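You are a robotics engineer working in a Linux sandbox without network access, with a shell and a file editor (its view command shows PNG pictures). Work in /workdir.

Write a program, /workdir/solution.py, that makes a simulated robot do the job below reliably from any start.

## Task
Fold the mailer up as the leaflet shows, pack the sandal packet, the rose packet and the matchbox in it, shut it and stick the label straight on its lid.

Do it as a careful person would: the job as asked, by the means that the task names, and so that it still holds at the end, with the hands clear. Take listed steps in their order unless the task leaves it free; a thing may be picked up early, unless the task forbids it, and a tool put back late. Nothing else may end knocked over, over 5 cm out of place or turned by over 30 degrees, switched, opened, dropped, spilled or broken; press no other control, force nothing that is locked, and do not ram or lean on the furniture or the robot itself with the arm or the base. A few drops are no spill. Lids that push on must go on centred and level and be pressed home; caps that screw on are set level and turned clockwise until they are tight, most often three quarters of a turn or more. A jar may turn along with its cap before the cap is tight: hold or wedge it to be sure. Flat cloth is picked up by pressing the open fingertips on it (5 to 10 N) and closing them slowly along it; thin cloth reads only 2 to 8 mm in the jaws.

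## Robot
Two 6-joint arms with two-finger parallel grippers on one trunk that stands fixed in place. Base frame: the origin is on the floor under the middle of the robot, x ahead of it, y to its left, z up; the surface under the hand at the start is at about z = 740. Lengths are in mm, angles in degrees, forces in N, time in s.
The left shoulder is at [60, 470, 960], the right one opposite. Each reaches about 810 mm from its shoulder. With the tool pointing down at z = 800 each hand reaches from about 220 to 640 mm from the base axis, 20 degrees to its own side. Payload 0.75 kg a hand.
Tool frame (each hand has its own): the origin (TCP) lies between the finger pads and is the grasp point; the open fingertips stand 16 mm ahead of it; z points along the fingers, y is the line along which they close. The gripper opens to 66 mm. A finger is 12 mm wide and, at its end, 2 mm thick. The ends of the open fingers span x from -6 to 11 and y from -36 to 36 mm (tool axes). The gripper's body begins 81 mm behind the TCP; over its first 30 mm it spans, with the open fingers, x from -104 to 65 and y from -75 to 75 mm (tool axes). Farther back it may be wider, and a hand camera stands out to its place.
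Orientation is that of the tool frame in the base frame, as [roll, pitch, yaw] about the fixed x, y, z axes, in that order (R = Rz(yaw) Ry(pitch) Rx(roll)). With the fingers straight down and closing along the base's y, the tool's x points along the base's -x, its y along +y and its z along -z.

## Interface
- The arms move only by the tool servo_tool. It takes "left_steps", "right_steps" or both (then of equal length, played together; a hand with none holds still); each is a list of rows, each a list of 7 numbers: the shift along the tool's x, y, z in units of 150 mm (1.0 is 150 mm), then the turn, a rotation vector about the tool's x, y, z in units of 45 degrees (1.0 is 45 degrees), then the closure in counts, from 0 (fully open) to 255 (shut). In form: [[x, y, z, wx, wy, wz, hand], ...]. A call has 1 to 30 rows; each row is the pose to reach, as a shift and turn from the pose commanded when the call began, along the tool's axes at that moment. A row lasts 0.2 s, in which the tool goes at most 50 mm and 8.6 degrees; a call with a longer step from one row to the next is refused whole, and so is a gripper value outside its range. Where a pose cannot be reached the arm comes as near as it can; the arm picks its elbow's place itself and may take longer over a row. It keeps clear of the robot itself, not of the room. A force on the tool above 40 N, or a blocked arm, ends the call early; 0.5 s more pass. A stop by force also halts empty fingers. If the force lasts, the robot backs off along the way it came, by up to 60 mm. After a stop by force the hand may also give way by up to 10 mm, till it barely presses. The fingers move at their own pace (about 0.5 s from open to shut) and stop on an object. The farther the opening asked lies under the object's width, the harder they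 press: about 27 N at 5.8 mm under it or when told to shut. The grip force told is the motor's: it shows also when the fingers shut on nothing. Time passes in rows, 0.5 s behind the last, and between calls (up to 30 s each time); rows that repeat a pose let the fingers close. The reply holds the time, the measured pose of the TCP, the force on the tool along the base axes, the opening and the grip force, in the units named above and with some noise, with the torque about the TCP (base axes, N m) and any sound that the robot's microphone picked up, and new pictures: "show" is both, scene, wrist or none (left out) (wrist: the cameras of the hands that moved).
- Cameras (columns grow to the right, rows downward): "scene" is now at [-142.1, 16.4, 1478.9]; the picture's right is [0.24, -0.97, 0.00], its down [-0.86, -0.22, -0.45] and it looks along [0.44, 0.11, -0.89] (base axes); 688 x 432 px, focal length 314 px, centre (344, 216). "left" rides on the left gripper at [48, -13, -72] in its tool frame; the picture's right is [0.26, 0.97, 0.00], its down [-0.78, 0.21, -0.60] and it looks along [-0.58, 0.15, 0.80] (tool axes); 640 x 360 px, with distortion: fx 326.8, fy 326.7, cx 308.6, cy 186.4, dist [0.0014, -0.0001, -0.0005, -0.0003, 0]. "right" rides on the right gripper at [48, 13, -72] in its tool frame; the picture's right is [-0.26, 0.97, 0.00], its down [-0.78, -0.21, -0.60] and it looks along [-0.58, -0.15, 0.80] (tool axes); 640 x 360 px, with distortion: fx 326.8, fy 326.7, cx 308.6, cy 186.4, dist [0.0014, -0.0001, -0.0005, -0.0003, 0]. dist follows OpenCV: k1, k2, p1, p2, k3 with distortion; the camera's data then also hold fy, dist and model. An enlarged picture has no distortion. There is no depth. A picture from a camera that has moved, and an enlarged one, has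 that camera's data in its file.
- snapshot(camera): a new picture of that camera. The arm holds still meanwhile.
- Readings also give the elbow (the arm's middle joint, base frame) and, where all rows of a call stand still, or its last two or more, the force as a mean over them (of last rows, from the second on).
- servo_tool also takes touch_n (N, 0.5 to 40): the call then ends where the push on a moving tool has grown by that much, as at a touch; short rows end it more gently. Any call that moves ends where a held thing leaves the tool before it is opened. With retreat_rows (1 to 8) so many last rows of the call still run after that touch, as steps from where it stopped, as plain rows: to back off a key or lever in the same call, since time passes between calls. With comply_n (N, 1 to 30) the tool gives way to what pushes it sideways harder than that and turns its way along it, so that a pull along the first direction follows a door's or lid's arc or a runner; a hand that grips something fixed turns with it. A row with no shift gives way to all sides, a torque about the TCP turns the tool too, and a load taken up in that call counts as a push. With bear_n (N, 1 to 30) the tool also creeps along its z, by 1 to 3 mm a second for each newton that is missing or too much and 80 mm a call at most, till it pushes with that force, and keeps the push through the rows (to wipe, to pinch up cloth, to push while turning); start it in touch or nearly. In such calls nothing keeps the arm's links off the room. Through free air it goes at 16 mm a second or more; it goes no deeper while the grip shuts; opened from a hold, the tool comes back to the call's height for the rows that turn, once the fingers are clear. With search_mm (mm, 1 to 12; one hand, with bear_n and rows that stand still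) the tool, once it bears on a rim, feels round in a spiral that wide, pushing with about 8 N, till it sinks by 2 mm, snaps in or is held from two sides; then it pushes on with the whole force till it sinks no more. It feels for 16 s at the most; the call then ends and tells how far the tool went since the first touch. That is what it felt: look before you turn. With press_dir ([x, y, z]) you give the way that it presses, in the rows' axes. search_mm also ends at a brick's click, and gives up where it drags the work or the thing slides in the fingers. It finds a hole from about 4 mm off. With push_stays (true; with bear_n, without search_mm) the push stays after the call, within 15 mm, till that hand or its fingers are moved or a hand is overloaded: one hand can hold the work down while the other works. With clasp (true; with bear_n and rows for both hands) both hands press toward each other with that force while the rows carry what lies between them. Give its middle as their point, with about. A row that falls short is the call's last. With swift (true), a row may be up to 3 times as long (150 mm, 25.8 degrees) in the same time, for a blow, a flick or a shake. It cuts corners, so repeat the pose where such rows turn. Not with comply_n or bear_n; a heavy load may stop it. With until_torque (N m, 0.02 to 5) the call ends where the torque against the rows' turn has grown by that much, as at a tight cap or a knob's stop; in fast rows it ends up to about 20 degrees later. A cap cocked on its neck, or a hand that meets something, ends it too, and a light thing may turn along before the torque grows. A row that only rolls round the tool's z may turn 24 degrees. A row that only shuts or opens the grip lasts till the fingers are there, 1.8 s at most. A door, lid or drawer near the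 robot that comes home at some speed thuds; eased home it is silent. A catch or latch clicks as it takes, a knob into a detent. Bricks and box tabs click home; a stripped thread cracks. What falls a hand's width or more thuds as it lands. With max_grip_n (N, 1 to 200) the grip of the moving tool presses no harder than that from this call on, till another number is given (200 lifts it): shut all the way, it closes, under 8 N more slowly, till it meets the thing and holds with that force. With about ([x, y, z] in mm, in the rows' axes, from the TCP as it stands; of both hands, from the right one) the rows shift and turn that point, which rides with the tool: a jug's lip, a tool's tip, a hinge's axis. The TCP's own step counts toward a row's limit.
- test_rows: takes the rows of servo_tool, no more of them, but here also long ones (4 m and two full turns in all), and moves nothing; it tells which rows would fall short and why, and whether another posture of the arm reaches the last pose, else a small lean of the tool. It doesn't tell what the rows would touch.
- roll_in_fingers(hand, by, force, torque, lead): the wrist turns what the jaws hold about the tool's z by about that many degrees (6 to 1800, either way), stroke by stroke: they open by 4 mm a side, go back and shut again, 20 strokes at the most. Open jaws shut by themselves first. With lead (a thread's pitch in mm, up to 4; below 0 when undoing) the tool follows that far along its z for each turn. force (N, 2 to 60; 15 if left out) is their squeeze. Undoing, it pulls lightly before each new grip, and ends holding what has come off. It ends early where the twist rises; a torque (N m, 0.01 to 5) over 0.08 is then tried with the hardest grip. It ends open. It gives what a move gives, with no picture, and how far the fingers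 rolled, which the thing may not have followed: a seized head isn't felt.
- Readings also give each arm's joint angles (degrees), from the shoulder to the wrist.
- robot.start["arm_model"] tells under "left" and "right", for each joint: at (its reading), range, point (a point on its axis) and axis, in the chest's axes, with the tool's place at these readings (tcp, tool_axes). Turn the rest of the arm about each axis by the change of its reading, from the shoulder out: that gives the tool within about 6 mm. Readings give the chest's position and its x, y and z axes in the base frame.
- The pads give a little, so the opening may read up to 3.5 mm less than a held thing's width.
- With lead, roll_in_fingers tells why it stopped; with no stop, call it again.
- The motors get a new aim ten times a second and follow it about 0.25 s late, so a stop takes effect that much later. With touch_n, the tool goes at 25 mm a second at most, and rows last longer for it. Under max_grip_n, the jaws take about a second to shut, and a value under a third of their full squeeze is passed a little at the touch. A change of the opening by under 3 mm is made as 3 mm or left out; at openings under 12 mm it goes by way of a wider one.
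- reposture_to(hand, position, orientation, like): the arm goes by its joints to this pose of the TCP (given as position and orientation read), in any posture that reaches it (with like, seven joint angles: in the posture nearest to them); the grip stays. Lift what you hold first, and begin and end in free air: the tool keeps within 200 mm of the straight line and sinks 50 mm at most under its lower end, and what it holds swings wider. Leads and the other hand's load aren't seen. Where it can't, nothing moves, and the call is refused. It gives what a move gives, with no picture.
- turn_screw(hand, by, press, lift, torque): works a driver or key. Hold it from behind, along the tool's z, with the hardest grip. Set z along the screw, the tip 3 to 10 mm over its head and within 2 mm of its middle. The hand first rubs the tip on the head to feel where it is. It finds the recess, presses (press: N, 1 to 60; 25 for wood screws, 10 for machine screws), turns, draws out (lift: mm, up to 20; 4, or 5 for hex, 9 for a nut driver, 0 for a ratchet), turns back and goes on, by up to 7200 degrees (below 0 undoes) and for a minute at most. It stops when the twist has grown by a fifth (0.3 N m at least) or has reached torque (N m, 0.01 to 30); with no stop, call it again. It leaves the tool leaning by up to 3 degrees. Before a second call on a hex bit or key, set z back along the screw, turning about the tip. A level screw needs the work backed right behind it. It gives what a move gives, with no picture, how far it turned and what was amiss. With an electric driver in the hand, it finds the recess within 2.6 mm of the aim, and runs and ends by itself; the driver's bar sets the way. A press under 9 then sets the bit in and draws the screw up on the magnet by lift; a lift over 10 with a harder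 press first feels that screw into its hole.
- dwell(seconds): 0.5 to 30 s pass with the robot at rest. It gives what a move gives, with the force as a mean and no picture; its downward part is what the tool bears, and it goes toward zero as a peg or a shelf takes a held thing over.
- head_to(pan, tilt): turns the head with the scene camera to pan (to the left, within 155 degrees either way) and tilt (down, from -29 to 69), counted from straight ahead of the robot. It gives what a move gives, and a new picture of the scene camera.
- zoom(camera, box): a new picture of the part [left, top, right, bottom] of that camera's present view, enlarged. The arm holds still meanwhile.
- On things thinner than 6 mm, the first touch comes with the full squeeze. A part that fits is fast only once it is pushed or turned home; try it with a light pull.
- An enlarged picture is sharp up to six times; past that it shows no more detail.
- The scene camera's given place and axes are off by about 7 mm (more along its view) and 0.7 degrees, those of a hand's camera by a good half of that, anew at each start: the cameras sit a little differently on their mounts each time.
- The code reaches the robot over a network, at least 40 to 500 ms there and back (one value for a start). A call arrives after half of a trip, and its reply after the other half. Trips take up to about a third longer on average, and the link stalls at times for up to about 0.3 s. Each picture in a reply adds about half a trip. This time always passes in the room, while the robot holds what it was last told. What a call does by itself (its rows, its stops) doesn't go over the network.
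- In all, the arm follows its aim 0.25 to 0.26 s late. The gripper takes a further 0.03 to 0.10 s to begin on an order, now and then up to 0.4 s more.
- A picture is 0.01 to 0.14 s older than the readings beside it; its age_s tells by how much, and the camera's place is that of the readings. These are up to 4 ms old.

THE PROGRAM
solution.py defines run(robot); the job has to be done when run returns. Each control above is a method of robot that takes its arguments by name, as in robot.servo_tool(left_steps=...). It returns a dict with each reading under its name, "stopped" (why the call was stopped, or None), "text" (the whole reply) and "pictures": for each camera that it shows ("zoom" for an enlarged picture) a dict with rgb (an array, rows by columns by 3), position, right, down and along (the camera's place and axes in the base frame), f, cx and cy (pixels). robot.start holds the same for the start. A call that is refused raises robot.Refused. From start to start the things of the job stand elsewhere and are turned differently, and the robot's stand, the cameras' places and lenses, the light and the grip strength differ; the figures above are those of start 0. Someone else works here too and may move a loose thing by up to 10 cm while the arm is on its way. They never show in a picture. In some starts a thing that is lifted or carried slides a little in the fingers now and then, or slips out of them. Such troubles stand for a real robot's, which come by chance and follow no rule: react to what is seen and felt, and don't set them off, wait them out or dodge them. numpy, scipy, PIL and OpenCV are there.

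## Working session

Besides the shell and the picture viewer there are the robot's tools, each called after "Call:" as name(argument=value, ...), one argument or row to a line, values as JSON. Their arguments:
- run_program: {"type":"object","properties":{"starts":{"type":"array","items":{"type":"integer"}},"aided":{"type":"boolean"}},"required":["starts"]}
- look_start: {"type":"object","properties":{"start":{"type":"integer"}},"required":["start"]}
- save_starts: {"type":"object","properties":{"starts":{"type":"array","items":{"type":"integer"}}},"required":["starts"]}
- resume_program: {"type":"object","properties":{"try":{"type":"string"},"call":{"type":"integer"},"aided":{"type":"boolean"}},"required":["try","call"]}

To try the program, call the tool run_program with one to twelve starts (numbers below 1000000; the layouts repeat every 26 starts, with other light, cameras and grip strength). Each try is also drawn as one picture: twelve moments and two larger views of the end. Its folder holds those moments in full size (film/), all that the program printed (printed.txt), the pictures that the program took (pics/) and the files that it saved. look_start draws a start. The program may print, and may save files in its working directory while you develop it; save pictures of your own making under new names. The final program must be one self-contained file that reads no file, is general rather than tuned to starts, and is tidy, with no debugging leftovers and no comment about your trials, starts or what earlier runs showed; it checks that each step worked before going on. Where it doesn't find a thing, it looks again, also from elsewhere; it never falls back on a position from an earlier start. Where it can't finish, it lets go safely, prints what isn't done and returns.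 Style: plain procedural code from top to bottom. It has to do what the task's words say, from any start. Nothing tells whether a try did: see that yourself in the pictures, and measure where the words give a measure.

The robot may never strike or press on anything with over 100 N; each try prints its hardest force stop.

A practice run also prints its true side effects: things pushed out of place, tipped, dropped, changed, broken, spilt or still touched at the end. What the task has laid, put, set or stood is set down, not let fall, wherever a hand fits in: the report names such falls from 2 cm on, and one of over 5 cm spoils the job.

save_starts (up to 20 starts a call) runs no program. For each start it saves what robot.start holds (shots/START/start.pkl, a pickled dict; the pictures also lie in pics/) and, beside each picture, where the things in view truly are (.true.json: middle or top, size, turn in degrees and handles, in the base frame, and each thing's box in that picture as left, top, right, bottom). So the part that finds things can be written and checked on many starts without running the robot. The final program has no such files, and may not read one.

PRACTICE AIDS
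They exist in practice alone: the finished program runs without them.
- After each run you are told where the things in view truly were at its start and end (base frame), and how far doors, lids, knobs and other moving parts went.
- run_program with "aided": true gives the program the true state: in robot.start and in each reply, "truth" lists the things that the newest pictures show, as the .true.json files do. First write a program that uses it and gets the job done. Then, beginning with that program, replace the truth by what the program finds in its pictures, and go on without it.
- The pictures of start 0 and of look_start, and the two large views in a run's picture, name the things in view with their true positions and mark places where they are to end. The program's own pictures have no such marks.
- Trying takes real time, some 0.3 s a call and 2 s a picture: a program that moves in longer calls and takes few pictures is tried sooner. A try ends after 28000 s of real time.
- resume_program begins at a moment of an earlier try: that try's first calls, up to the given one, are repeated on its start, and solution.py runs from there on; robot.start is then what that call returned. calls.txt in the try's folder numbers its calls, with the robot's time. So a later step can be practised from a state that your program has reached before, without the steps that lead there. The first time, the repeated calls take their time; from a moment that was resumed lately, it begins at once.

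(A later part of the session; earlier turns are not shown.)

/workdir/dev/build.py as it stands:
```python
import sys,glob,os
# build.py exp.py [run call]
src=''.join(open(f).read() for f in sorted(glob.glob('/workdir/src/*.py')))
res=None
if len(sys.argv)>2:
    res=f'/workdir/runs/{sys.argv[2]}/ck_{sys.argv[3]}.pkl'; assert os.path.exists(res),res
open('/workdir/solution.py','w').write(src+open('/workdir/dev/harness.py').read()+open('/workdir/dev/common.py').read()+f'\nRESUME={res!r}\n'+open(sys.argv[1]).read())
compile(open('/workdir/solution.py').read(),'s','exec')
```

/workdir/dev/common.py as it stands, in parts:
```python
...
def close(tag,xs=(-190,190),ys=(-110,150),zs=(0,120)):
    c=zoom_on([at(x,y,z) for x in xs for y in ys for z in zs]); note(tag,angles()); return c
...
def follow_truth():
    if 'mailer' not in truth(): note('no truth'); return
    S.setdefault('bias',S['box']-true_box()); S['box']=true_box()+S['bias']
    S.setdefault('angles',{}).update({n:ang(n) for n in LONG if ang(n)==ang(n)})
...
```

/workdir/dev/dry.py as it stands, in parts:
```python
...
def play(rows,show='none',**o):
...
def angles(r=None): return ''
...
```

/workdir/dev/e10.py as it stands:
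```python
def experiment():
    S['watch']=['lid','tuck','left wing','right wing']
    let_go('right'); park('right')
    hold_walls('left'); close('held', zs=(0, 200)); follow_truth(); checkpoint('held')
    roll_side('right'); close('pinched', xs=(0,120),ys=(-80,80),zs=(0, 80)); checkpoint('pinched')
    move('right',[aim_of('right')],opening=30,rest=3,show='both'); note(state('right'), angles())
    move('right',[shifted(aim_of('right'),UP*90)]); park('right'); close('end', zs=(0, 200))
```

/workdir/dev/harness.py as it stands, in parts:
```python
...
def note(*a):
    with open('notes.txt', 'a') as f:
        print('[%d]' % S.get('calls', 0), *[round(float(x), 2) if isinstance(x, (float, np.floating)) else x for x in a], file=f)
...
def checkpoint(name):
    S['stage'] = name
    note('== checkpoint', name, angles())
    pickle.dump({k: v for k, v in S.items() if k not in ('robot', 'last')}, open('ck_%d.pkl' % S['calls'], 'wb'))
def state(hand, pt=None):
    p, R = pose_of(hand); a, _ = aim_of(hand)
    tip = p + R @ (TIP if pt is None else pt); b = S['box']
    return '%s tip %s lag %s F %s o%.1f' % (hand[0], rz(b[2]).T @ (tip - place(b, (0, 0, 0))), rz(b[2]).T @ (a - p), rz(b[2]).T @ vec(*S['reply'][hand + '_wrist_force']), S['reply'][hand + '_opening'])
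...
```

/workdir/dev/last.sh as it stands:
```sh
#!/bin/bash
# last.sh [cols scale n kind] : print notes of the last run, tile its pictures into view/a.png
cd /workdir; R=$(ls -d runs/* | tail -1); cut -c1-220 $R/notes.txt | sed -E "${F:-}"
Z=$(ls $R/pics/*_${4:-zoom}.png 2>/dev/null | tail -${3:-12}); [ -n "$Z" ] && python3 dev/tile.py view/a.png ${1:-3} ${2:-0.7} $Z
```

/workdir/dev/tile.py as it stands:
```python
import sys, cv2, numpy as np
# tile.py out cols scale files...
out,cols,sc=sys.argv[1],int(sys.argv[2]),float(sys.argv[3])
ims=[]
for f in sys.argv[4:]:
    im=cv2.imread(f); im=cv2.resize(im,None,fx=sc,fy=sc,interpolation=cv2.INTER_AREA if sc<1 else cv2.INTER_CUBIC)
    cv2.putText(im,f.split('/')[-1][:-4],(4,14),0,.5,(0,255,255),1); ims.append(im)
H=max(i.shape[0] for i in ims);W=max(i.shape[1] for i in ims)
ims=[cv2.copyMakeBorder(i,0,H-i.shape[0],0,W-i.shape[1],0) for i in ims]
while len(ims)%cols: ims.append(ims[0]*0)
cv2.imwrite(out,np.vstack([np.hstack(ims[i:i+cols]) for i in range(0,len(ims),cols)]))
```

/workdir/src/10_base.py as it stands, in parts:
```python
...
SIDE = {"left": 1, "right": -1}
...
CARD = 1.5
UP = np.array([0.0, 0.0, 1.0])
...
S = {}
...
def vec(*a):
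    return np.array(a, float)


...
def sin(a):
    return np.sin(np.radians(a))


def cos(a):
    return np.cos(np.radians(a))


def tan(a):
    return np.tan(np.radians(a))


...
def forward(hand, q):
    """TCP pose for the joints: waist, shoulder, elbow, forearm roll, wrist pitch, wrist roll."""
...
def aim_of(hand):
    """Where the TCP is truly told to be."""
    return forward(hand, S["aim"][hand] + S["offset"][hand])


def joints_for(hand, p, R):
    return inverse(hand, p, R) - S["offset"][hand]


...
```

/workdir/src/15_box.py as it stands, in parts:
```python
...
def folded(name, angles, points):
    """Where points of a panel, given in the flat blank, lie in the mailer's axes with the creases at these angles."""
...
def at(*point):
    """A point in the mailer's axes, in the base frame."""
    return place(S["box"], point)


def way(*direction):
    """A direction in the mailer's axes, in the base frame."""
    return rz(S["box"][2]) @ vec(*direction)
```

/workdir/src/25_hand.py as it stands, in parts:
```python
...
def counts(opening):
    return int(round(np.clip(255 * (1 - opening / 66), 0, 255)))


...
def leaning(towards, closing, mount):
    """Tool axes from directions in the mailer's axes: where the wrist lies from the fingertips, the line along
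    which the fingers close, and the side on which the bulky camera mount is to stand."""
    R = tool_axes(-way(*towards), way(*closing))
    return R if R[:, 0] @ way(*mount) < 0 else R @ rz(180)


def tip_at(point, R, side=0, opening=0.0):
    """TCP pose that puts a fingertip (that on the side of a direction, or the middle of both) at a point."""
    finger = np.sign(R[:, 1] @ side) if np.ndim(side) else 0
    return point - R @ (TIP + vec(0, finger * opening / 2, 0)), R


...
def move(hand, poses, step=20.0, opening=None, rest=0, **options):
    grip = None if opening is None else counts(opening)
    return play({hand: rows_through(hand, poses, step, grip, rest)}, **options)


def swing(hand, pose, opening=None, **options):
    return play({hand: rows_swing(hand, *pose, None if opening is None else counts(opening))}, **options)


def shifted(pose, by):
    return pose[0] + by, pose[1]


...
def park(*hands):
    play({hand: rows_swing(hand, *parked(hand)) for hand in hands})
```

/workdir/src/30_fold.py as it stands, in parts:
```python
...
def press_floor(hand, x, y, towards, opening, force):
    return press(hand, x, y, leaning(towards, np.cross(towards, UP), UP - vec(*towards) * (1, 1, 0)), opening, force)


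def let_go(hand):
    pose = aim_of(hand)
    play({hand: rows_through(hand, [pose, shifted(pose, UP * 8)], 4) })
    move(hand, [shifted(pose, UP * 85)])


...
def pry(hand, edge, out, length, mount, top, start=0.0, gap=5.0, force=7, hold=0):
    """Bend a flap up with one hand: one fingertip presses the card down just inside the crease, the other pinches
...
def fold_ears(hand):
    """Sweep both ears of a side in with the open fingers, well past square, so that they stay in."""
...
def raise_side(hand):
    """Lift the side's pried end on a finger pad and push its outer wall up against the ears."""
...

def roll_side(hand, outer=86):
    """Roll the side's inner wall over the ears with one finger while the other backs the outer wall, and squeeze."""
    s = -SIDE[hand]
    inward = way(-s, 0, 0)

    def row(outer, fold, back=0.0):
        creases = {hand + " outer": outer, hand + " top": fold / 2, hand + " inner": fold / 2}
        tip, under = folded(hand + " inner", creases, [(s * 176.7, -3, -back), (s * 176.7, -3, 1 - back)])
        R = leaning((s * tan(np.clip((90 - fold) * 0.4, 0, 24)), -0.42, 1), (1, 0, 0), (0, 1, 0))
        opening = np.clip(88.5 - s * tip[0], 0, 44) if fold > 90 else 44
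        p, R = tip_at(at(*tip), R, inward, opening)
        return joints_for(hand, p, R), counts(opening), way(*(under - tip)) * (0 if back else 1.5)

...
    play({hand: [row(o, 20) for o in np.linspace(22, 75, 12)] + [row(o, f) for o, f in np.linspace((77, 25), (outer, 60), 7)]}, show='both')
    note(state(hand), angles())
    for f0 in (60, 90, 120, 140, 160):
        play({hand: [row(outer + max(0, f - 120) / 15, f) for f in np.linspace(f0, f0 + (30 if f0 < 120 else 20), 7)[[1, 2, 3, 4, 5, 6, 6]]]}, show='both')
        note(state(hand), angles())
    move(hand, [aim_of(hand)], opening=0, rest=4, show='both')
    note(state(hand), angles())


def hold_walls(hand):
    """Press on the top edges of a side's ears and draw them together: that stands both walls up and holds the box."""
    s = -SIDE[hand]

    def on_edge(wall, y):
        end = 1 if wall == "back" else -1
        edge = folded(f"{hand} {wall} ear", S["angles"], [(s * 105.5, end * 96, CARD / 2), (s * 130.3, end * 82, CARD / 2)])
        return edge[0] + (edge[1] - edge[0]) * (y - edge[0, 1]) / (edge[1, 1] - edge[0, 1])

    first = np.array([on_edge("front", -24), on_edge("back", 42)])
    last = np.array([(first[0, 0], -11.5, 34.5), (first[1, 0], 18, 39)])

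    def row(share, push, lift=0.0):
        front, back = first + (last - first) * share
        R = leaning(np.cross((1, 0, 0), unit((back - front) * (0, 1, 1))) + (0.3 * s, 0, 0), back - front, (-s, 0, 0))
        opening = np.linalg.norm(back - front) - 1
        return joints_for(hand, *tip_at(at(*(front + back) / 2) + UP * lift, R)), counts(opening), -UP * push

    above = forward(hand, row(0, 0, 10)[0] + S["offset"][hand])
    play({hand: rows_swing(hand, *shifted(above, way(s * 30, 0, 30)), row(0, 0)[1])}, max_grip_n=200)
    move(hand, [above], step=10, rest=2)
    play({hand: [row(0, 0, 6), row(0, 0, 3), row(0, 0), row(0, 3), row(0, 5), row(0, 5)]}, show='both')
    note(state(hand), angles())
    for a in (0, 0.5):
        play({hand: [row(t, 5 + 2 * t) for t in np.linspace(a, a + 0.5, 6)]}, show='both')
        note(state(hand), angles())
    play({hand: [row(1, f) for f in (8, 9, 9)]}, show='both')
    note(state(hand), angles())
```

View /workdir/view/a.png

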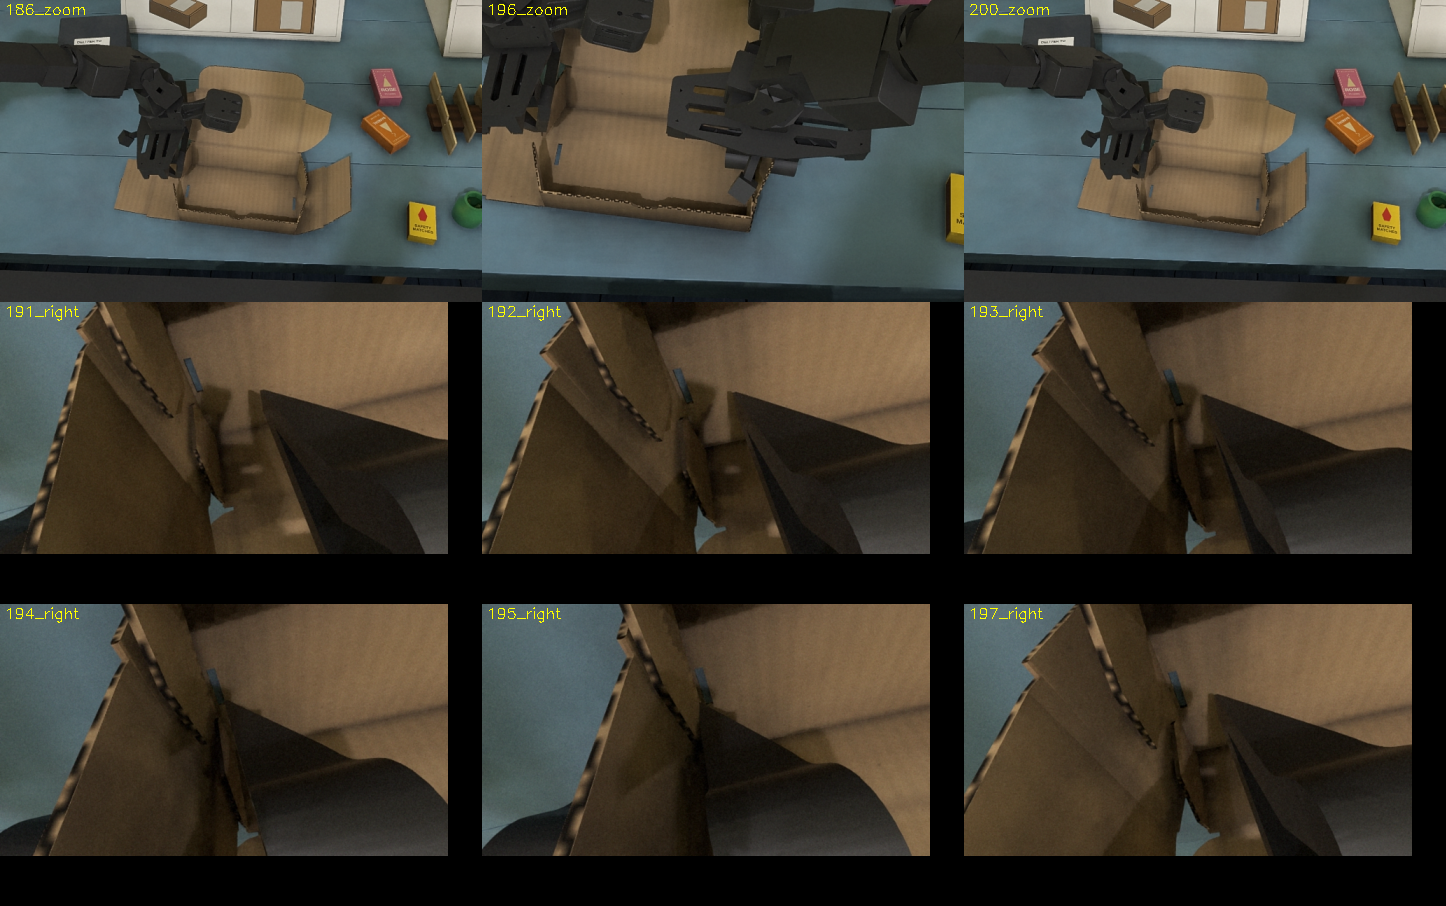

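```bash
cd /workdir; python3 - <<'E'
s=open('src/30_fold.py').read()
s=s.replace('''on_edge("front", -27), on_edge("back", 39)''','''on_edge("front", -24), on_edge("back", 42)''')
s=s.replace('''(first[0, 0], -13, 35), (first[1, 0], 13, 35)''','''(first[0, 0], -11.5, 34.5), (first[1, 0], 18, 39)''')
s=s.replace('''(0.2 * s, 0, 0), back - front''','''(0.3 * s, 0, 0), back - front''')
s=s.replace('''0, 24)), -0.25, 1)''','''0, 24)), -0.42, 1)''')
s=s.replace('''    swing(hand, shifted(forward(hand, row(45, 20, 10)[0] + S["offset"][hand]), UP * 50), 44, max_grip_n=200)
    move(hand, [forward(hand, row(45, 20, 10)[0] + S["offset"][hand])], step=12)
    play({hand: [row(o, 20) for o in np.linspace(45, 75, 8)]''','''    swing(hand, shifted(forward(hand, row(22, 20)[0] + S["offset"][hand]), UP * 60), 44, max_grip_n=200)
    move(hand, [forward(hand, row(22, 20)[0] + S["offset"][hand])], step=12)
    play({hand: [row(o, 20) for o in np.linspace(22, 75, 12)]''')
open('src/30_fold.py','w').write(s)
E
python3 dev/build.py dev/e10.py 028_start13 137 && python3 dev/dry.py
```

```text
roll_side:819<experiment:6 right joint4 -2.3 [ 44.  11. 138. -86.   4. 128.]
roll_side:819<experiment:6 right pots -1.4 finger
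roll_side:820<experiment:6 right joint4 -1.4 [ 47.  12. 135. -95.   5. 139.]
roll_side:820<experiment:6 right pots -1.4 finger
roll_side:820<experiment:6 right joint5 -6.0 [  46.   13.  136. -133.    5.  177.]
dry run done
```

Call:
resume_program(
  try="028_start13",
  call=137,
  aided=true,
)

```text
start 13: the program ran to its end; ended at 411 s after 14 calls; force stops 0; side effects: order left front ear is still touched; order left back ear is still touched; order left dust is still touched; picture: runs/030_start13/film.png
truly, at the start (base frame, mm): mailer middle [345.0, -61.0, 741.0], turned -97.0 degrees; sandal packet middle [479.0, -261.0, 751.0], turned 126.0 degrees; mailer inside top [349.0, -62.0, 742.0], turned -97.0 degrees; rose packet middle [578.0, -277.0, 751.0], turned -85.0 degrees; matchbox middle [311.0, -288.0, 748.0], turned -100.0 degrees; label middle [575.0, 231.0, 815.0], turned -82.0 degrees; mailer right inner wall middle [326.0, -222.0, 741.0], turned to 0.0 degrees (shut 90.0, open 0.0); mailer right wall top middle [329.0, -197.0, 741.0], turned to -0.0 degrees (shut 90.0, open 0.0); mailer right outer wall middle [332.0, -170.0, 741.0], turned to -0.0 degrees (shut 90.0, open 0.0); mailer right back ear middle [405.0, -174.0, 741.0], turned to 0.0 degrees (shut 90.0, open 0.0); green pot middle [330.0, -360.0, 762.0], turned -90.0 degrees; mailer right front ear middle [260.0, -157.0, 741.0], turned to -0.0 degrees (shut 90.0, open 0.0); mailer right lid wing middle [483.0, -173.0, 741.0], turned to 0.0 degrees (shut 90.0, open 0.0); mailer back wall middle [419.0, -70.0, 741.0], turned to -0.0 degrees (shut 90.0, open 0.0); mailer front wall middle [271.0, -52.0, 741.0], turned to 0.0 degrees (shut 90.0, open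 0.0); mailer left front ear middle [284.0, 52.0, 741.0], turned to -0.0 degrees (shut 90.0, open 0.0)
truly, at the end (base frame, mm): mailer middle [348.0, -26.0, 743.0], turned -96.0 degrees; sandal packet middle [479.0, -261.0, 751.0], turned 126.0 degrees; mailer inside top [352.0, -26.0, 744.0], turned -96.0 degrees; rose packet middle [578.0, -277.0, 751.0], turned -85.0 degrees; matchbox middle [311.0, -288.0, 748.0], turned -100.0 degrees; label middle [575.0, 231.0, 815.0], turned -82.0 degrees; mailer left back ear middle [387.0, 63.0, 763.0], turned to 68.4 degrees (shut 90.0, open 0.0); mailer left front ear middle [326.0, 69.0, 763.0], turned to 66.8 degrees (shut 90.0, open 0.0); mailer left outer wall middle [359.0, 84.0, 741.0], turned to 1.4 degrees (shut 90.0, open 0.0); mailer right inner wall middle [335.0, -163.0, 801.0], turned to 11.9 degrees (shut 90.0, open 0.0); mailer left wall top middle [361.0, 110.0, 741.0], turned to -0.0 degrees (shut 90.0, open 0.0); mailer left lid wing middle [406.0, 66.0, 841.0], turned to -0.6 degrees (shut 90.0, open 0.0); mailer right wall top middle [337.0, -148.0, 780.0], turned to 0.5 degrees (shut 90.0, open 0.0); mailer left inner wall middle [364.0, 135.0, 741.0], turned to -0.0 degrees (shut 90.0, open 0.0); mailer right outer wall middle [338.0, -129.0, 762.0], turned to 41.8 degrees (shut 90.0, open 0.0); mailer right lid wing middle [388.0, -123.0, 845.0], turned to -1.4 degrees (shut 90.0, open 0.0)
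truly, parts that move: mailer right inner wall turns from 90 (shut) to 0 (open) degrees: 0 at the start, 0 to 11.9 on the way, 11.9 at the end; mailer right wall top turns from 90 (shut) to 0 (open) degrees: -0 at the start, -0 to 0.5 on the way, 0.5 at the end; mailer right outer wall turns from 90 (shut) to 0 (open) degrees: -0 at the start, -0 to 43.2 on the way, 41.8 at the end; mailer right back ear turns from 90 (shut) to 0 (open) degrees: 0 at the start, 0 to 73 on the way, 73 at the end; mailer right front ear turns from 90 (shut) to 0 (open) degrees: -0 at the start, -0 to 74.6 on the way, 74.2 at the end; mailer right lid wing turns from 90 (shut) to 0 (open) degrees: 0 at the start, -1.4 to 0 on the way, -1.4 at the end; mailer back wall turns from 90 (shut) to 0 (open) degrees: -0 at the start, -0 to 91.3 on the way, 91.3 at the end; mailer front wall turns from 90 (shut) to 0 (open) degrees: 0 at the start, 0 to 89.1 on the way, 89.1 at the end
^^^^^^^^^^^^^^^^^^^^^^^^^^^^^^^^^^^^^^^^^^^^^^^^^^^^^^^^^^^^^^^^^^^^^^^^^^^^^^^^^^^^^^^^^^^^^^^^^^^^^^^^^^^^^^^^^^^^^^^^^^^^^^^^^^
  File "solution.py", line 190, in play
    reply = S["robot"].servo_tool(show=show if first + 30 >= count else "none", **steps, **options)
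  File "solution.py", line 878, in g
    try: r = f(**k)
             ~^^^^^
           ~~~~~~~~~~~~^^
Refused: row 1 steps farther than a row can; nothing moved
```

```bash
cd /workdir; F='s/y-9[56] t0//' dev/last.sh 4 0.55 8 scene; R=$(ls -d runs/* | tail -1); python3 dev/tile.py view/a.png 3 0.6 $(ls $R/pics/*_zoom.png | tail -3) $(ls $R/pics/*_right.png | tail -3)
```

```text
[143] l tip [-93.9   7.5  45.9] lag [1.3 1.4 1.3] F [-1.9 -2.7  7.6] o65.8 [349, -25, 741]  F=80 B=65 eLF=69 eLB=73 oL=0 tL=0 iL=0 lid=0 tuck=0 wL=0
[144] l tip [-93.1   5.9  42.8] lag [ 0.5  0.2 -0.8] F [3.8 4.3 8.7] o46.4 [349, -25, 741]  F=82 B=78 eLF=70 eLB=74 oL=0 tL=0 iL=0 lid=-1 tuck=0 wL=0
[145] l tip [-96.6   4.2  36.2] lag [ 3.9 -1.   0.5] F [6.1 7.1 3.1] o28.2 [349, -25, 742] y-95 t1 F=89 B=91 eLF=68 eLB=70 oL=1 tL=0 iL=0 lid=0 tuck=0 wL=0
[146] l tip [-96.6   4.2  35.8] lag [ 3.9 -1.   0.9] F [ 1.9  3.3 13.2] o27.7 [348, -25, 743] y-95 t1 F=89 B=91 eLF=68 eLB=69 oL=1 tL=0 iL=0 lid=0 tuck=0 wL=-1
[147] held [348, -25, 743] y-95 t1 F=89 B=91 eLF=68 eLB=69 oL=1 tL=0 iL=0 lid=0 tuck=0 wL=-1
[147] == checkpoint held [348, -25, 743] y-95 t1 F=89 B=91 eLF=68 eLB=69 oL=1 tL=0 iL=0 lid=0 tuck=0 wL=-1
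[149]   !! row 3 (row 3: the arm can't take that pose from this posture; short by 7.0 mm and 1.0 degrees)
[150]   !! row 1 (row 1: the arm can't take that pose from this posture; short by 25.0 mm and 5.0 degrees)
[150] r tip [181.9  -1.9  67. ] lag [0. 0. 0.] F [ 1.8 -1.7  2.5] o44.3 [348, -26, 743] y-96 t1 eLF=67 eLB=68 oL=1 oR=42 tL=0 tR=0 iL=0 iR=12 wL=-1 wR=-1
[151] Traceback (most recent call last):
  File "solution.py", line 908, in run
    experiment()
    ~~~~~~~~~~^^
  File "solution.py", line 937, in experiment
    roll_side('right'); close('pinched', xs=(0,120),ys=(-80,80),zs=(0, 80)); checkpoint('pinched')
    ~~~~~~~~~^^^^^^^^^
  File "solution.py", line 823, in roll_side
    play({hand: [row(outer + max(0, f - 120) / 15, f) for f in np.linspace(f0, f0 + (30 if f0 < 120 else 20), 7)[[1, 2, 3, 4, 5, 6, 6]]]}, show='both')
    ~~~~^^^^^^^^^^^^^^^^^^^^^^^^^^^^^^^^^^^^^^^^^^^^^^^^^^^^^^^^^^^^^^^^^^^^^^^^^^^^^^^^^^^^^^^^^^^^^^^^^^^^^^^^^^^^^^^^^^^^^^^^^^^^^^^^^^^^^^^^^^^^^^^
  File "solution.py", line 190, in play
    reply = S["robot"].servo_tool(show=show if first + 30 >= count else "none", **steps, **options)
  File "solution.py", line 878, in g
    try: r = f(**k)
             ~^^^^^
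           ~~~~~~~~~~~~^^
Refused: row 1 steps farther than a row can; nothing moved
```

View /workdir/view/a.png

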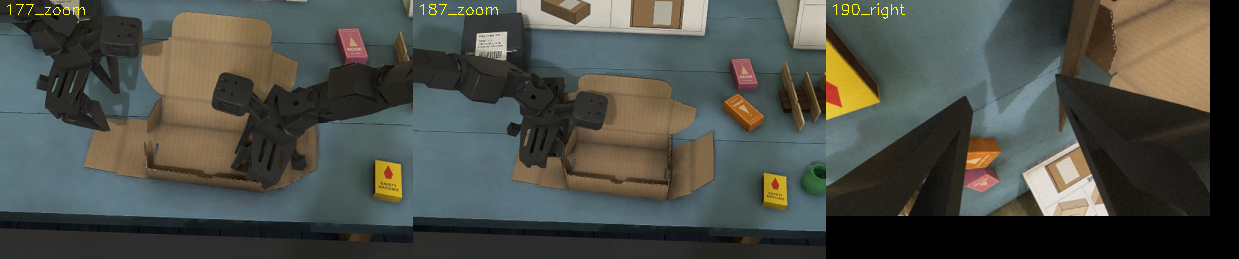

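```bash
cd /workdir; python3 - <<'E'
s=open('src/30_fold.py').read()
s=s.replace('''(first[0, 0], -11.5, 34.5), (first[1, 0], 18, 39)''','''(s * 82, -10.5, 34.5), (s * 82, 17, 39)''')
s=s.replace('''R = leaning((s * tan(np.clip((90 - fold) * 0.4, 0, 24)), -0.42, 1)''','''R = leaning((0, -0.42, 1)''')
s=s.replace('row(22, 20)','row(20, 20)').replace('np.linspace(22, 75, 12)','np.linspace(20, 72, 12)').replace('(77, 25), (outer, 60)','(74, 25), (outer, 60)')
open('src/30_fold.py','w').write(s)
E
python3 dev/build.py dev/e10.py 028_start13 137 && python3 dev/dry.py
```

```text
roll_side:820<experiment:6 hands 11.0 d405 bar
roll_side:823<experiment:6 hands 6.8 d405 bar
dry run done
```

Call:
resume_program(
  try="028_start13",
  call=137,
  aided=true,
)

```text
start 13: the program ran to its end; ended at 435 s after 25 calls; force stops 0; side effects: order left back ear is still touched; order left front ear is still touched; order left dust is still touched; picture: runs/031_start13/film.png
truly, at the start (base frame, mm): mailer middle [345.0, -61.0, 741.0], turned -97.0 degrees; sandal packet middle [479.0, -261.0, 751.0], turned 126.0 degrees; mailer inside top [349.0, -62.0, 742.0], turned -97.0 degrees; rose packet middle [578.0, -277.0, 751.0], turned -85.0 degrees; matchbox middle [311.0, -288.0, 748.0], turned -100.0 degrees; label middle [575.0, 231.0, 815.0], turned -82.0 degrees; mailer right inner wall middle [326.0, -222.0, 741.0], turned to 0.0 degrees (shut 90.0, open 0.0); mailer right wall top middle [329.0, -197.0, 741.0], turned to -0.0 degrees (shut 90.0, open 0.0); mailer right outer wall middle [332.0, -170.0, 741.0], turned to -0.0 degrees (shut 90.0, open 0.0); mailer right back ear middle [405.0, -174.0, 741.0], turned to 0.0 degrees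 (shut 90.0, open 0.0); green pot middle [330.0, -360.0, 762.0], turned -90.0 degrees; mailer right front ear middle [260.0, -157.0, 741.0], turned to -0.0 degrees (shut 90.0, open 0.0); mailer right lid wing middle [483.0, -173.0, 741.0], turned to 0.0 degrees (shut 90.0, open 0.0); mailer back wall middle [419.0, -70.0, 741.0], turned to -0.0 degrees (shut 90.0, open 0.0); mailer front wall middle [271.0, -52.0, 741.0], turned to 0.0 degrees (shut 90.0, open 0.0); mailer left front ear middle [284.0, 52.0, 741.0], turned to -0.0 degrees (shut 90.0, open 0.0)
truly, at the end (base frame, mm): mailer middle [350.0, -27.0, 741.0], turned -95.0 degrees; sandal packet middle [479.0, -261.0, 751.0], turned 126.0 degrees; mailer inside top [354.0, -27.0, 742.0], turned -95.0 degrees; rose packet middle [578.0, -277.0, 751.0], turned -85.0 degrees; matchbox middle [311.0, -288.0, 748.0], turned -100.0 degrees; label middle [575.0, 231.0, 815.0], turned -82.0 degrees; mailer left back ear middle [386.0, 55.0, 763.0], turned to 85.2 degrees (shut 90.0, open 0.0); mailer left front ear middle [324.0, 66.0, 766.0], turned to 71.7 degrees (shut 90.0, open 0.0); mailer left outer wall middle [359.0, 83.0, 741.0], turned to 0.5 degrees (shut 90.0, open 0.0); mailer left lid wing middle [409.0, 63.0, 841.0], turned to 0.5 degrees (shut 90.0, open 0.0); mailer left wall top middle [362.0, 109.0, 741.0], turned to -0.0 degrees (shut 90.0, open 0.0); mailer left inner wall middle [364.0, 134.0, 742.0], turned to -0.0 degrees (shut 90.0, open 0.0); mailer back wall middle [400.0, -31.0, 765.0], turned to 91.6 degrees (shut 90.0, open 0.0); mailer front wall middle [295.0, -22.0, 764.0], turned to 80.7 degrees (shut 90.0, open 0.0); mailer lid middle [400.0, -31.0, 839.0], turned to -3.0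 degrees (shut 90.0, open 0.0); mailer tuck flap middle [403.0, -32.0, 910.0], turned to -1.5 degrees (shut 90.0, open 0.0)
truly, parts that move: mailer right inner wall turns from 90 (shut) to 0 (open) degrees: 0 at the start, 0 to 117.8 on the way, 66.5 at the end; mailer right wall top turns from 90 (shut) to 0 (open) degrees: -0 at the start, -0 to 66.3 on the way, 35 at the end; mailer right outer wall turns from 90 (shut) to 0 (open) degrees: -0 at the start, -0 to 90.5 on the way, 89.1 at the end; mailer right back ear turns from 90 (shut) to 0 (open) degrees: 0 at the start, 0 to 90 on the way, 89.4 at the end; mailer right front ear turns from 90 (shut) to 0 (open) degrees: -0 at the start, -0 to 91.6 on the way, 79.4 at the end; mailer right lid wing turns from 90 (shut) to 0 (open) degrees: 0 at the start, -1.4 to 0 on the way, -1.4 at the end; mailer back wall turns from 90 (shut) to 0 (open) degrees: -0 at the start, -0 to 91.6 on the way, 91.6 at the end; mailer front wall turns from 90 (shut) to 0 (open) degrees: 0 at the start, 0 to 80.7 on the way, 80.7 at the end
```

```bash
cd /workdir; F='s/y-9[56] t0//' dev/last.sh 4 0.55 8 scene; R=$(ls -d runs/* | tail -1); python3 dev/tile.py view/a.png 3 0.6 $(ls $R/pics/*_zoom.png | tail -3) $(ls $R/pics/*_right.png | tail -3)
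```

```text
[143] l tip [-93.4   6.7  46.1] lag [0.8 2.3 1.1] F [-3.7 -3.   7.4] o65.8 [348, -25, 741]  F=79 B=65 eLF=70 eLB=73 oL=0 tL=0 iL=0 lid=0 tuck=0 wL=0
[144] l tip [-89.1   5.6  43.4] lag [ 1.8  0.4 -1.4] F [-0.3  0.9 15.4] o44.5 [348, -26, 741]  F=80 B=79 eLF=76 eLB=78 oL=0 tL=0 iL=0 lid=-1 tuck=0 wL=0
[145] l tip [-85.4   4.9  37.9] lag [ 3.3 -1.7 -1.2] F [2.  3.8 8.8] o26.9 [348, -26, 741]  F=79 B=91 eLF=75 eLB=85 oL=0 tL=0 iL=0 lid=-3 tuck=0 wL=1
[146] l tip [-84.9   5.   37.7] lag [ 2.9 -1.7 -0.9] F [-0.2  0.9 16.6] o26.6 [348, -26, 741]  F=79 B=91 eLF=75 eLB=86 oL=0 tL=0 iL=0 lid=-3 tuck=0 wL=1
[147] held [348, -26, 741]  F=79 B=91 eLF=75 eLB=86 oL=0 tL=0 iL=0 lid=-3 tuck=0 wL=1
[147] == checkpoint held [348, -26, 741]  F=79 B=91 eLF=75 eLB=86 oL=0 tL=0 iL=0 lid=-3 tuck=0 wL=1
[150] r tip [79.3 -3.1 74.1] lag [-1.4  0.1  0.9] F [10.4 -3.9  2.5] o44.2 [348, -26, 741]  eLF=74 eRF=90 eLB=85 oL=0 oR=90 tL=0 tR=21 iR=38 wL=0 wR=-1
[151] r tip [70.9 -1.5 55.4] lag [-1.  -1.5  0.5] F [ 9.2 -3.3  4. ] o44.2 [348, -26, 741]  eLF=74 eRF=92 eLB=85 eRB=90 oL=0 oR=90 tR=42 iR=47 wL=0 wR=-1
[152] r tip [70.8 -2.  34.1] lag [-1.3 -1.   1.4] F [-1.  -0.5  4.2] o38.1 [348, -26, 741]  eLF=74 eRF=91 eLB=85 eRB=89 oL=0 oR=89 tL=0 tR=66 iR=58 wL=0
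[153] r tip [73.4 -2.  23.3] lag [-0.5 -1.  -0. ] F [-1.8  0.4  4.6] o29.8 [348, -26, 741]  eLF=74 eRF=90 eLB=85 eRB=89 oL=0 oR=89 tL=0 tR=66 iR=78 wL=0
[154] r tip [78.3 -2.2 15.7] lag [-0.3 -0.8 -1.1] F [-3.  -0.4  5.3] o19.4 [348, -26, 741]  eLF=74 eRF=89 eLB=85 eRB=89 oL=0 oR=89 tL=0 tR=63 iR=99 wL=1
[155]   !! stopped in row 7 (right hand): the held thing left the tool; the commanded pose is now the measured one
[156] r tip [83.5 -1.7 11.6] lag [ 0.   0.1 -0. ] F [-0.9 -0.6  0.2] o8.3 [349, -27, 741]  eLF=73 eRF=90 eLB=86 eRB=90 oL=0 oR=90 tL=0 tR=62 iR=115 wL=1
[157] r tip [84.  -1.6 11.5] lag [-0.5 -0.   0.1] F [-4.4  1.2 -0.9] o5.3 [349, -26, 741]  eLF=73 eRF=90 eLB=86 eRB=90 oL=0 oR=90 tL=0 tR=62 iR=118 wL=1
[158] pinched [349, -26, 741]  eLF=73 eRF=90 eLB=86 eRB=90 oL=0 oR=90 tL=0 tR=62 iR=118 wL=1
[158] == checkpoint pinched [349, -26, 741]  eLF=73 eRF=90 eLB=86 eRB=90 oL=0 oR=90 tL=0 tR=62 iR=118 wL=1
[159] r tip [82.7 -2.2 11.2] lag [0.7 0.5 0.3] F [-5.7  2.8 -3.5] o30.4 [349, -26, 741]  eLF=73 eRF=89 eLB=86 eRB=89 oL=0 oR=89 tL=0 tR=54 iR=108 wL=1
[162] end [350, -27, 741]  F=81 B=92 eLF=72 eLB=85 oL=0 tL=0 iL=0 lid=-3 tuck=-2 wL=0
```

View /workdir/view/a.png

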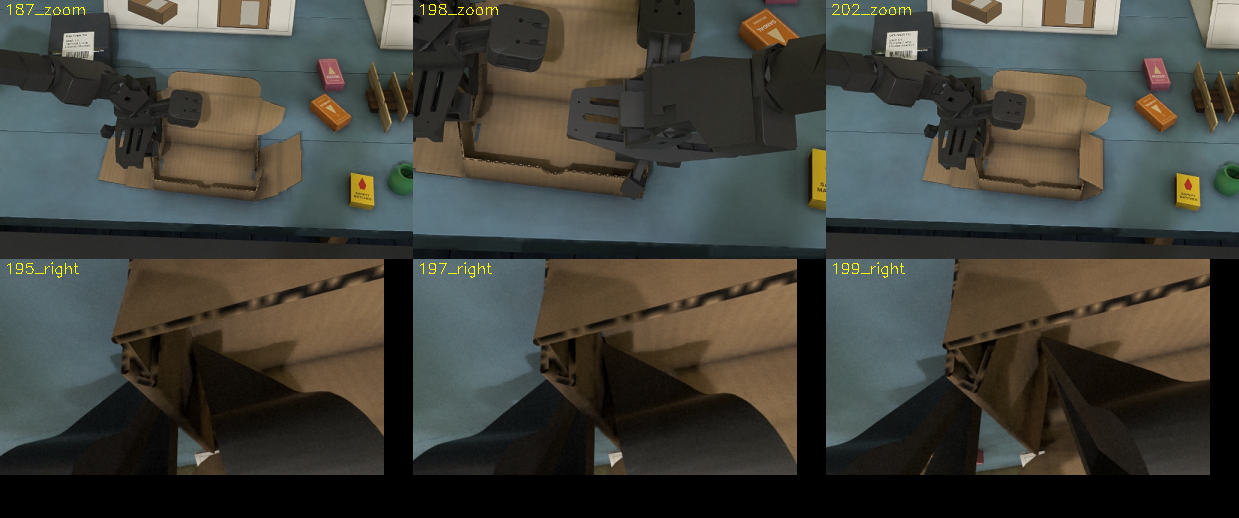

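```bash
cd /workdir
cat > dev/e11.py <<'E'
def experiment():
    S['watch']=['lid','tuck','left wing','right wing']
    roll_side('right'); close('pinched', xs=(0,120),ys=(-80,80),zs=(0, 80)); checkpoint('pinched')
    move('right',[(*aim_of('right'),-UP*8)],rest=3); note(state('right'), angles())
    move('right',[aim_of('right')],opening=30,rest=3,show='both'); note(state('right'), angles())
    move('right',[shifted(aim_of('right'),UP*90)]); park('right'); close('end', zs=(0, 200))
E
python3 dev/build.py dev/e11.py 030_start13 147 && python3 dev/dry.py
```

```text
roll_side:823<experiment:4 right tuck -9.2 d405
roll_side:823<experiment:4 right lid -4.4 d405
roll_side:823<experiment:4 right right wing -1.1 d405
roll_side:825<experiment:4 right lid -8.7 d405
roll_side:825<experiment:4 right tuck -6.8 d405
roll_side:825<experiment:4 right right wing -8.0 d405
experiment:5 right lid -8.7 d405
experiment:5 right tuck -6.8 d405
experiment:5 right right wing -8.0 d405
experiment:6 right lid -8.7 d405
experiment:6 right tuck -6.8 d405
experiment:6 right right wing -8.0 d405
experiment:7 right lid 0.2 d405
experiment:7 right tuck -7.2 d405
dry run done
```

Call:
resume_program(
  try="030_start13",
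  call=147,
  aided=true,
)

```text
start 13: the program ran to its end; ended at 438 s after 17 calls; force stops 1, the hardest at 46 N; side effects: order left front ear is still touched; order left back ear is still touched; picture: runs/032_start13/film.png
truly, at the start (base frame, mm): mailer middle [345.0, -61.0, 741.0], turned -97.0 degrees; sandal packet middle [479.0, -261.0, 751.0], turned 126.0 degrees; mailer inside top [349.0, -62.0, 742.0], turned -97.0 degrees; rose packet middle [578.0, -277.0, 751.0], turned -85.0 degrees; matchbox middle [311.0, -288.0, 748.0], turned -100.0 degrees; label middle [575.0, 231.0, 815.0], turned -82.0 degrees; mailer right inner wall middle [326.0, -222.0, 741.0], turned to 0.0 degrees (shut 90.0, open 0.0); mailer right wall top middle [329.0, -197.0, 741.0], turned to -0.0 degrees (shut 90.0, open 0.0); mailer right outer wall middle [332.0, -170.0, 741.0], turned to -0.0 degrees (shut 90.0, open 0.0); mailer right back ear middle [405.0, -174.0, 741.0], turned to 0.0 degrees (shut 90.0, open 0.0); green pot middle [330.0, -360.0, 762.0], turned -90.0 degrees; mailer right front ear middle [260.0, -157.0, 741.0], turned to -0.0 degrees (shut 90.0, open 0.0); mailer right lid wing middle [483.0, -173.0, 741.0], turned to 0.0 degrees (shut 90.0, open 0.0); mailer back wall middle [419.0, -70.0, 741.0], turned to -0.0 degrees (shut 90.0, open 0.0); mailer front wall middle [271.0, -52.0, 741.0], turned to 0.0 degrees (shut 90.0, open 0.0); mailer left front ear middle [284.0, 52.0, 741.0], turned to -0.0 degrees (shut 90.0, open 0.0)
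truly, at the end (base frame, mm): mailer middle [349.0, -26.0, 742.0], turned -95.0 degrees; sandal packet middle [479.0, -261.0, 751.0], turned 126.0 degrees; mailer inside top [353.0, -26.0, 743.0], turned -95.0 degrees; rose packet middle [578.0, -277.0, 751.0], turned -85.0 degrees; matchbox middle [311.0, -288.0, 748.0], turned -100.0 degrees; label middle [575.0, 231.0, 815.0], turned -82.0 degrees; mailer left back ear middle [388.0, 64.0, 763.0], turned to 66.0 degrees (shut 90.0, open 0.0); mailer left front ear middle [326.0, 70.0, 763.0], turned to 64.4 degrees (shut 90.0, open 0.0); mailer left outer wall middle [359.0, 84.0, 741.0], turned to 0.7 degrees (shut 90.0, open 0.0); mailer left wall top middle [361.0, 110.0, 741.0], turned to 0.0 degrees (shut 90.0, open 0.0); mailer left lid wing middle [409.0, 65.0, 841.0], turned to -0.6 degrees (shut 90.0, open 0.0); mailer left inner wall middle [363.0, 135.0, 741.0], turned to -0.0 degrees (shut 90.0, open 0.0); mailer back wall middle [399.0, -30.0, 766.0], turned to 92.0 degrees (shut 90.0, open 0.0); mailer front wall middle [299.0, -21.0, 766.0], turned to 90.5 degrees (shut 90.0, open 0.0); mailer lid middle [400.0, -29.0, 840.0], turned to -3.7 degrees (shut 90.0, open 0.0); mailer tuck flap middle [387.0, -27.0, 905.0], turned to 46.1 degrees (shut 90.0, open 0.0)
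truly, parts that move: mailer right inner wall turns from 90 (shut) to 0 (open) degrees: 0 at the start, 0 to 141.9 on the way, 76.1 at the end; mailer right wall top turns from 90 (shut) to 0 (open) degrees: -0 at the start, -0 to 53.4 on the way, 26.8 at the end; mailer right outer wall turns from 90 (shut) to 0 (open) degrees: -0 at the start, -0 to 90.6 on the way, 89.1 at the end; mailer right back ear turns from 90 (shut) to 0 (open) degrees: 0 at the start, 0 to 90.5 on the way, 89.4 at the end; mailer right front ear turns from 90 (shut) to 0 (open) degrees: -0 at the start, -0 to 90.1 on the way, 87.5 at the end; mailer right lid wing turns from 90 (shut) to 0 (open) degrees: 0 at the start, -3.8 to 0 on the way, -1.5 at the end; mailer back wall turns from 90 (shut) to 0 (open) degrees: -0 at the start, -0 to 92 on the way, 92 at the end; mailer front wall turns from 90 (shut) to 0 (open) degrees: 0 at the start, 0 to 90.5 on the way, 90.5 at the end
```

```bash
cd /workdir; F='s/y-9[56] t0//' dev/last.sh 4 0.55 8 scene; R=$(ls -d runs/* | tail -1); python3 dev/tile.py view/a.png 3 0.6 $(ls $R/pics/*_zoom.png | tail -1) $(ls $R/pics/*_right.png | tail -2)
```

```text
[150] r tip [79.9 -3.1 73.7] lag [-2.1  0.1  1.3] F [ 9.7 -4.2  2.9] o44.2 [348, -26, 742] y-95 t1 eLF=66 eRF=90 eLB=67 oL=1 oR=90 tL=0 tR=15 iR=46 wL=-1 wR=-4
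[151] r tip [70.6 -1.2 55.2] lag [-0.6 -1.7  0.6] F [ 9.4 -3.9  3.5] o44.2 [348, -26, 742]  eLF=66 eRF=90 eLB=66 eRB=90 oL=1 oR=90 tL=0 tR=14 iR=79 wR=-4
[152] r tip [67.2  1.7 46.8] lag [  2.1  -4.4 -11.2] F [ 4.7 -3.4 20.6] o39.8 [348, -26, 741]  eLF=65 eRF=90 eLB=66 eRB=90 oL=0 oR=90 tL=0 tR=12 iR=92 wL=-1
[153]   !! stopped in row 7 (right hand): the force on the tool passed its limit at 46 N (the readings are from after the stop); the commanded pose is now the measured one
[154] r tip [69.2  4.4 45.7] lag [-0.5 -0.1  0. ] F [-1.6  0.2  0.9] o35.7 [349, -26, 741]  eLF=65 eRF=90 eLB=66 eRB=90 oL=0 oR=90 tL=0 tR=9 iR=98 wL=-1
[155] r tip [77.3 -2.5 19.1] lag [ 0.6 -0.4 -4.4] F [-4.1  0.6  5.7] o21.0 [349, -26, 741]  eLF=65 eRF=90 eLB=66 eRB=90 oL=0 oR=90 tL=0 tR=12 iR=142 wL=-1
[156]   !! stopped in row 7 (right hand): the held thing left the tool; the commanded pose is now the measured one
[157] r tip [83.9 -2.9 14.6] lag [ 0.1  0.  -0.2] F [-0.4 -0.3 -0.9] o9.4 [349, -26, 741]  eLF=65 eRF=90 eLB=66 eRB=90 oL=0 oR=91 tL=0 tR=48 iR=128 wL=-1
[158] r tip [84.2 -2.6 14.4] lag [-0.3 -0.3 -0. ] F [-6.1  2.2  0.6] o5.1 [349, -26, 741]  eLF=64 eRF=90 eLB=66 eRB=90 oL=0 oR=91 tL=0 tR=52 iR=127 wL=-1
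[159] pinched [349, -26, 741]  eLF=64 eRF=90 eLB=66 eRB=90 oL=0 oR=91 tL=0 tR=52 iR=127 wL=-1
[159] == checkpoint pinched [349, -26, 741]  eLF=64 eRF=90 eLB=66 eRB=90 oL=0 oR=91 tL=0 tR=52 iR=127 wL=-1
[160] r tip [84.6 -2.4 14.5] lag [-0.7 -0.6 -0.1] F [-2.6  2.4  9.1] o5.1 [349, -26, 741]  eLF=64 eRF=90 eLB=66 eRB=90 oL=0 oR=90 tL=0 tR=53 iR=126 wL=-1
[161] r tip [81.6 -2.8 17. ] lag [ 2.2 -0.1 -2.6] F [-1.   0.1 -4.5] o30.2 [349, -26, 741]  eLF=64 eRF=89 eLB=66 eRB=89 oL=0 oR=89 tL=0 tR=41 iR=117 wL=-1
[164] end [349, -26, 742] y-95 t1 F=90 B=92 eLF=64 eLB=66 oL=1 tL=0 iL=0 lid=-4 tuck=46 wL=-1
```

View /workdir/view/a.png

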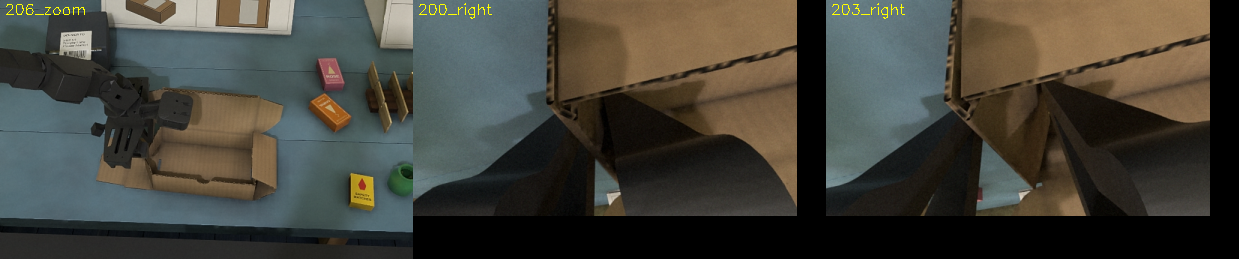

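```bash
cd /workdir
python3 - <<'E'
s=open('src/30_fold.py').read()
i=s.index('def roll_side')
s=s[:i]+'''def back_wall_grasp(angle, back=0.0):
    """The right hand's pose for holding the back wall from its end, with the wall at an angle."""
    along = vec(0, cos(angle), sin(angle))
    towards = along * cos(55) + vec(sin(55), 0, 0)
    R = leaning(towards, (0, sin(angle), -cos(angle)), UP)
    return tip_at(at(*(vec(66, 50.9, CARD / 2) + along * 32 + towards * back)), R)


def hold_back_wall():
    """Take the back wall by its right end and stand it up."""
    start = S["angles"]["back"]
    swing("right", back_wall_grasp(start, 95), 40, max_grip_n=200)
    move("right", [back_wall_grasp(start)], step=12, rest=1)
    note(state("right"), angles())
    move("right", [back_wall_grasp(start)], opening=0, rest=4)
    note(state("right"), angles())
    move("right", [(*back_wall_grasp(a), -UP * 3) for a in np.linspace(start, 88, 5)], step=4, rest=2)
    note(state("right"), angles())


def roll_side(hand):
    """Roll the side's inner wall over the ears with one finger while the other backs the outer wall, and pinch."""
    s = -SIDE[hand]
    R, inward = leaning((0, -0.22, 1), (1, 0, 0), (0, -1, 0)), way(-s, 0, 0)

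    def row(outer, fold):
        creases = {hand + " outer": outer, hand + " top": fold / 2, hand + " inner": fold / 2}
        tip, under = folded(hand + " inner", creases, [(s * 176.7, -3, 0), (s * 176.7, -3, 1)])
        opening = np.clip(88.5 - s * tip[0], 0, 44) if fold > 90 else 44
        return joints_for(hand, *tip_at(at(*tip), R, inward, opening)), counts(opening), way(*(under - tip)) * 1.5

    start = forward(hand, row(20, 20)[0] + S["offset"][hand])
    swing(hand, shifted(start, UP * 60), 44, max_grip_n=200)
    move(hand, [start], step=12)
    play({hand: [row(o, 20) for o in np.linspace(20, 72, 12)] + [row(o, f) for o, f in np.linspace((74, 25), (86, 60), 7)]}, show='both')
    note(state(hand), angles())
    for f0 in (60, 90, 120, 140, 160):
        play({hand: [row(86 + max(0, f - 120) / 15, f) for f in np.linspace(f0, f0 + (30 if f0 < 120 else 20), 7)[[1, 2, 3, 4, 5, 6, 6]]]}, show='both')
        note(state(hand), angles())
    move(hand, [tip_at(at(s * 83.3, -3, 13), R)], opening=0, rest=6, show='both', max_grip_n=8)
    note(state(hand), angles())


def push_front_wall(hand):
    """Push the front wall in against the end of the side that the other hand pinches."""
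    s = -SIDE[hand]
    R, inward = leaning((0.55 * s, -0.1, 1), (0, 1, 0), (-s, 0, 0)), way(0, 1, 0)

    def pose(y, z=36):
        return tip_at(at(s * 45, y, z), R, -inward, 44)

    swing(hand, pose(-76, 100), 44)
    move(hand, [pose(-76)], step=12)
    move(hand, [pose(-60), (*pose(-51), inward * 3)], step=4, rest=3, show='both')
    note(state(hand), angles())
'''
open('src/30_fold.py','w').write(s)
E
cat > dev/e12.py <<'E'
def experiment():
    S['angles'].update(front=76,back=64); S['watch']=['lid','tuck','left wing','right wing']
    press_floor('right', 40, -5, (0.55, -0.1, 1), 24, 14)
    fold_ears('left'); checkpoint('ears')
    pry('left',(-185,-22),(-1,0,0),47,(0,-1,0),28,force=8,hold=3); checkpoint('side pried')
    raise_side('left'); park('left'); let_go('right'); park('right'); close('up', zs=(0, 200)); follow_truth(); checkpoint('side up')
    hold_back_wall(); S['angles'].update(back=88); close('held', zs=(0, 200)); follow_truth(); checkpoint('held')
    roll_side('left'); close('pinched', zs=(0, 200)); checkpoint('pinched')
    move('right',[back_wall_grasp(88)],opening=20,rest=2); move('right',[back_wall_grasp(88,95)]); close('free', zs=(0, 200))
    push_front_wall('right'); close('pushed', zs=(0, 200)); checkpoint('pushed')
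    move('left',[(*aim_of('left'),-UP*6)],rest=3,show='both'); note(state('left'), angles())
    move('left',[aim_of('left')],opening=30,rest=3,show='both'); note(state('left'), angles())
    move('left',[shifted(aim_of('left'),UP*90)]); park('left'); close('end', zs=(0, 200))
E
python3 dev/build.py dev/e12.py 024_start13 87 && python3 dev/dry.py
```

```text
fold_ears:774<experiment:5 left feeder -10.1 cam
fold_ears:776<experiment:5 left feeder -10.1 cam
fold_ears:778<experiment:5 left feeder -10.1 cam
fold_ears:782<experiment:5 left feeder -10.1 cam
fold_ears:785<experiment:5 left feeder -10.1 cam
pry:691<experiment:6 left feeder 2.8 finger
pry:692<experiment:6 left feeder -16.0 finger
pry:693<experiment:6 left feeder -16.0 finger
pry:694<experiment:6 left feeder -14.0 finger
pry:696<experiment:6 left feeder -9.2 finger
pry:703<experiment:6 left feeder -8.0 finger
raise_side:796<experiment:7 left feeder 0.7 finger
raise_side:797<experiment:7 left feeder -17.1 bar
raise_side:797<experiment:7 left feeder2 -17.1 bar
raise_side:799<experiment:7 left feeder -17.6 bar
raise_side:799<experiment:7 left feeder2 -17.4 bar
roll_side:838<experiment:9 left feeder -9.0 finger
roll_side:839<experiment:9 left feeder -9.0 finger
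experiment:14 hands 6.9 bar d405
dry run done
```

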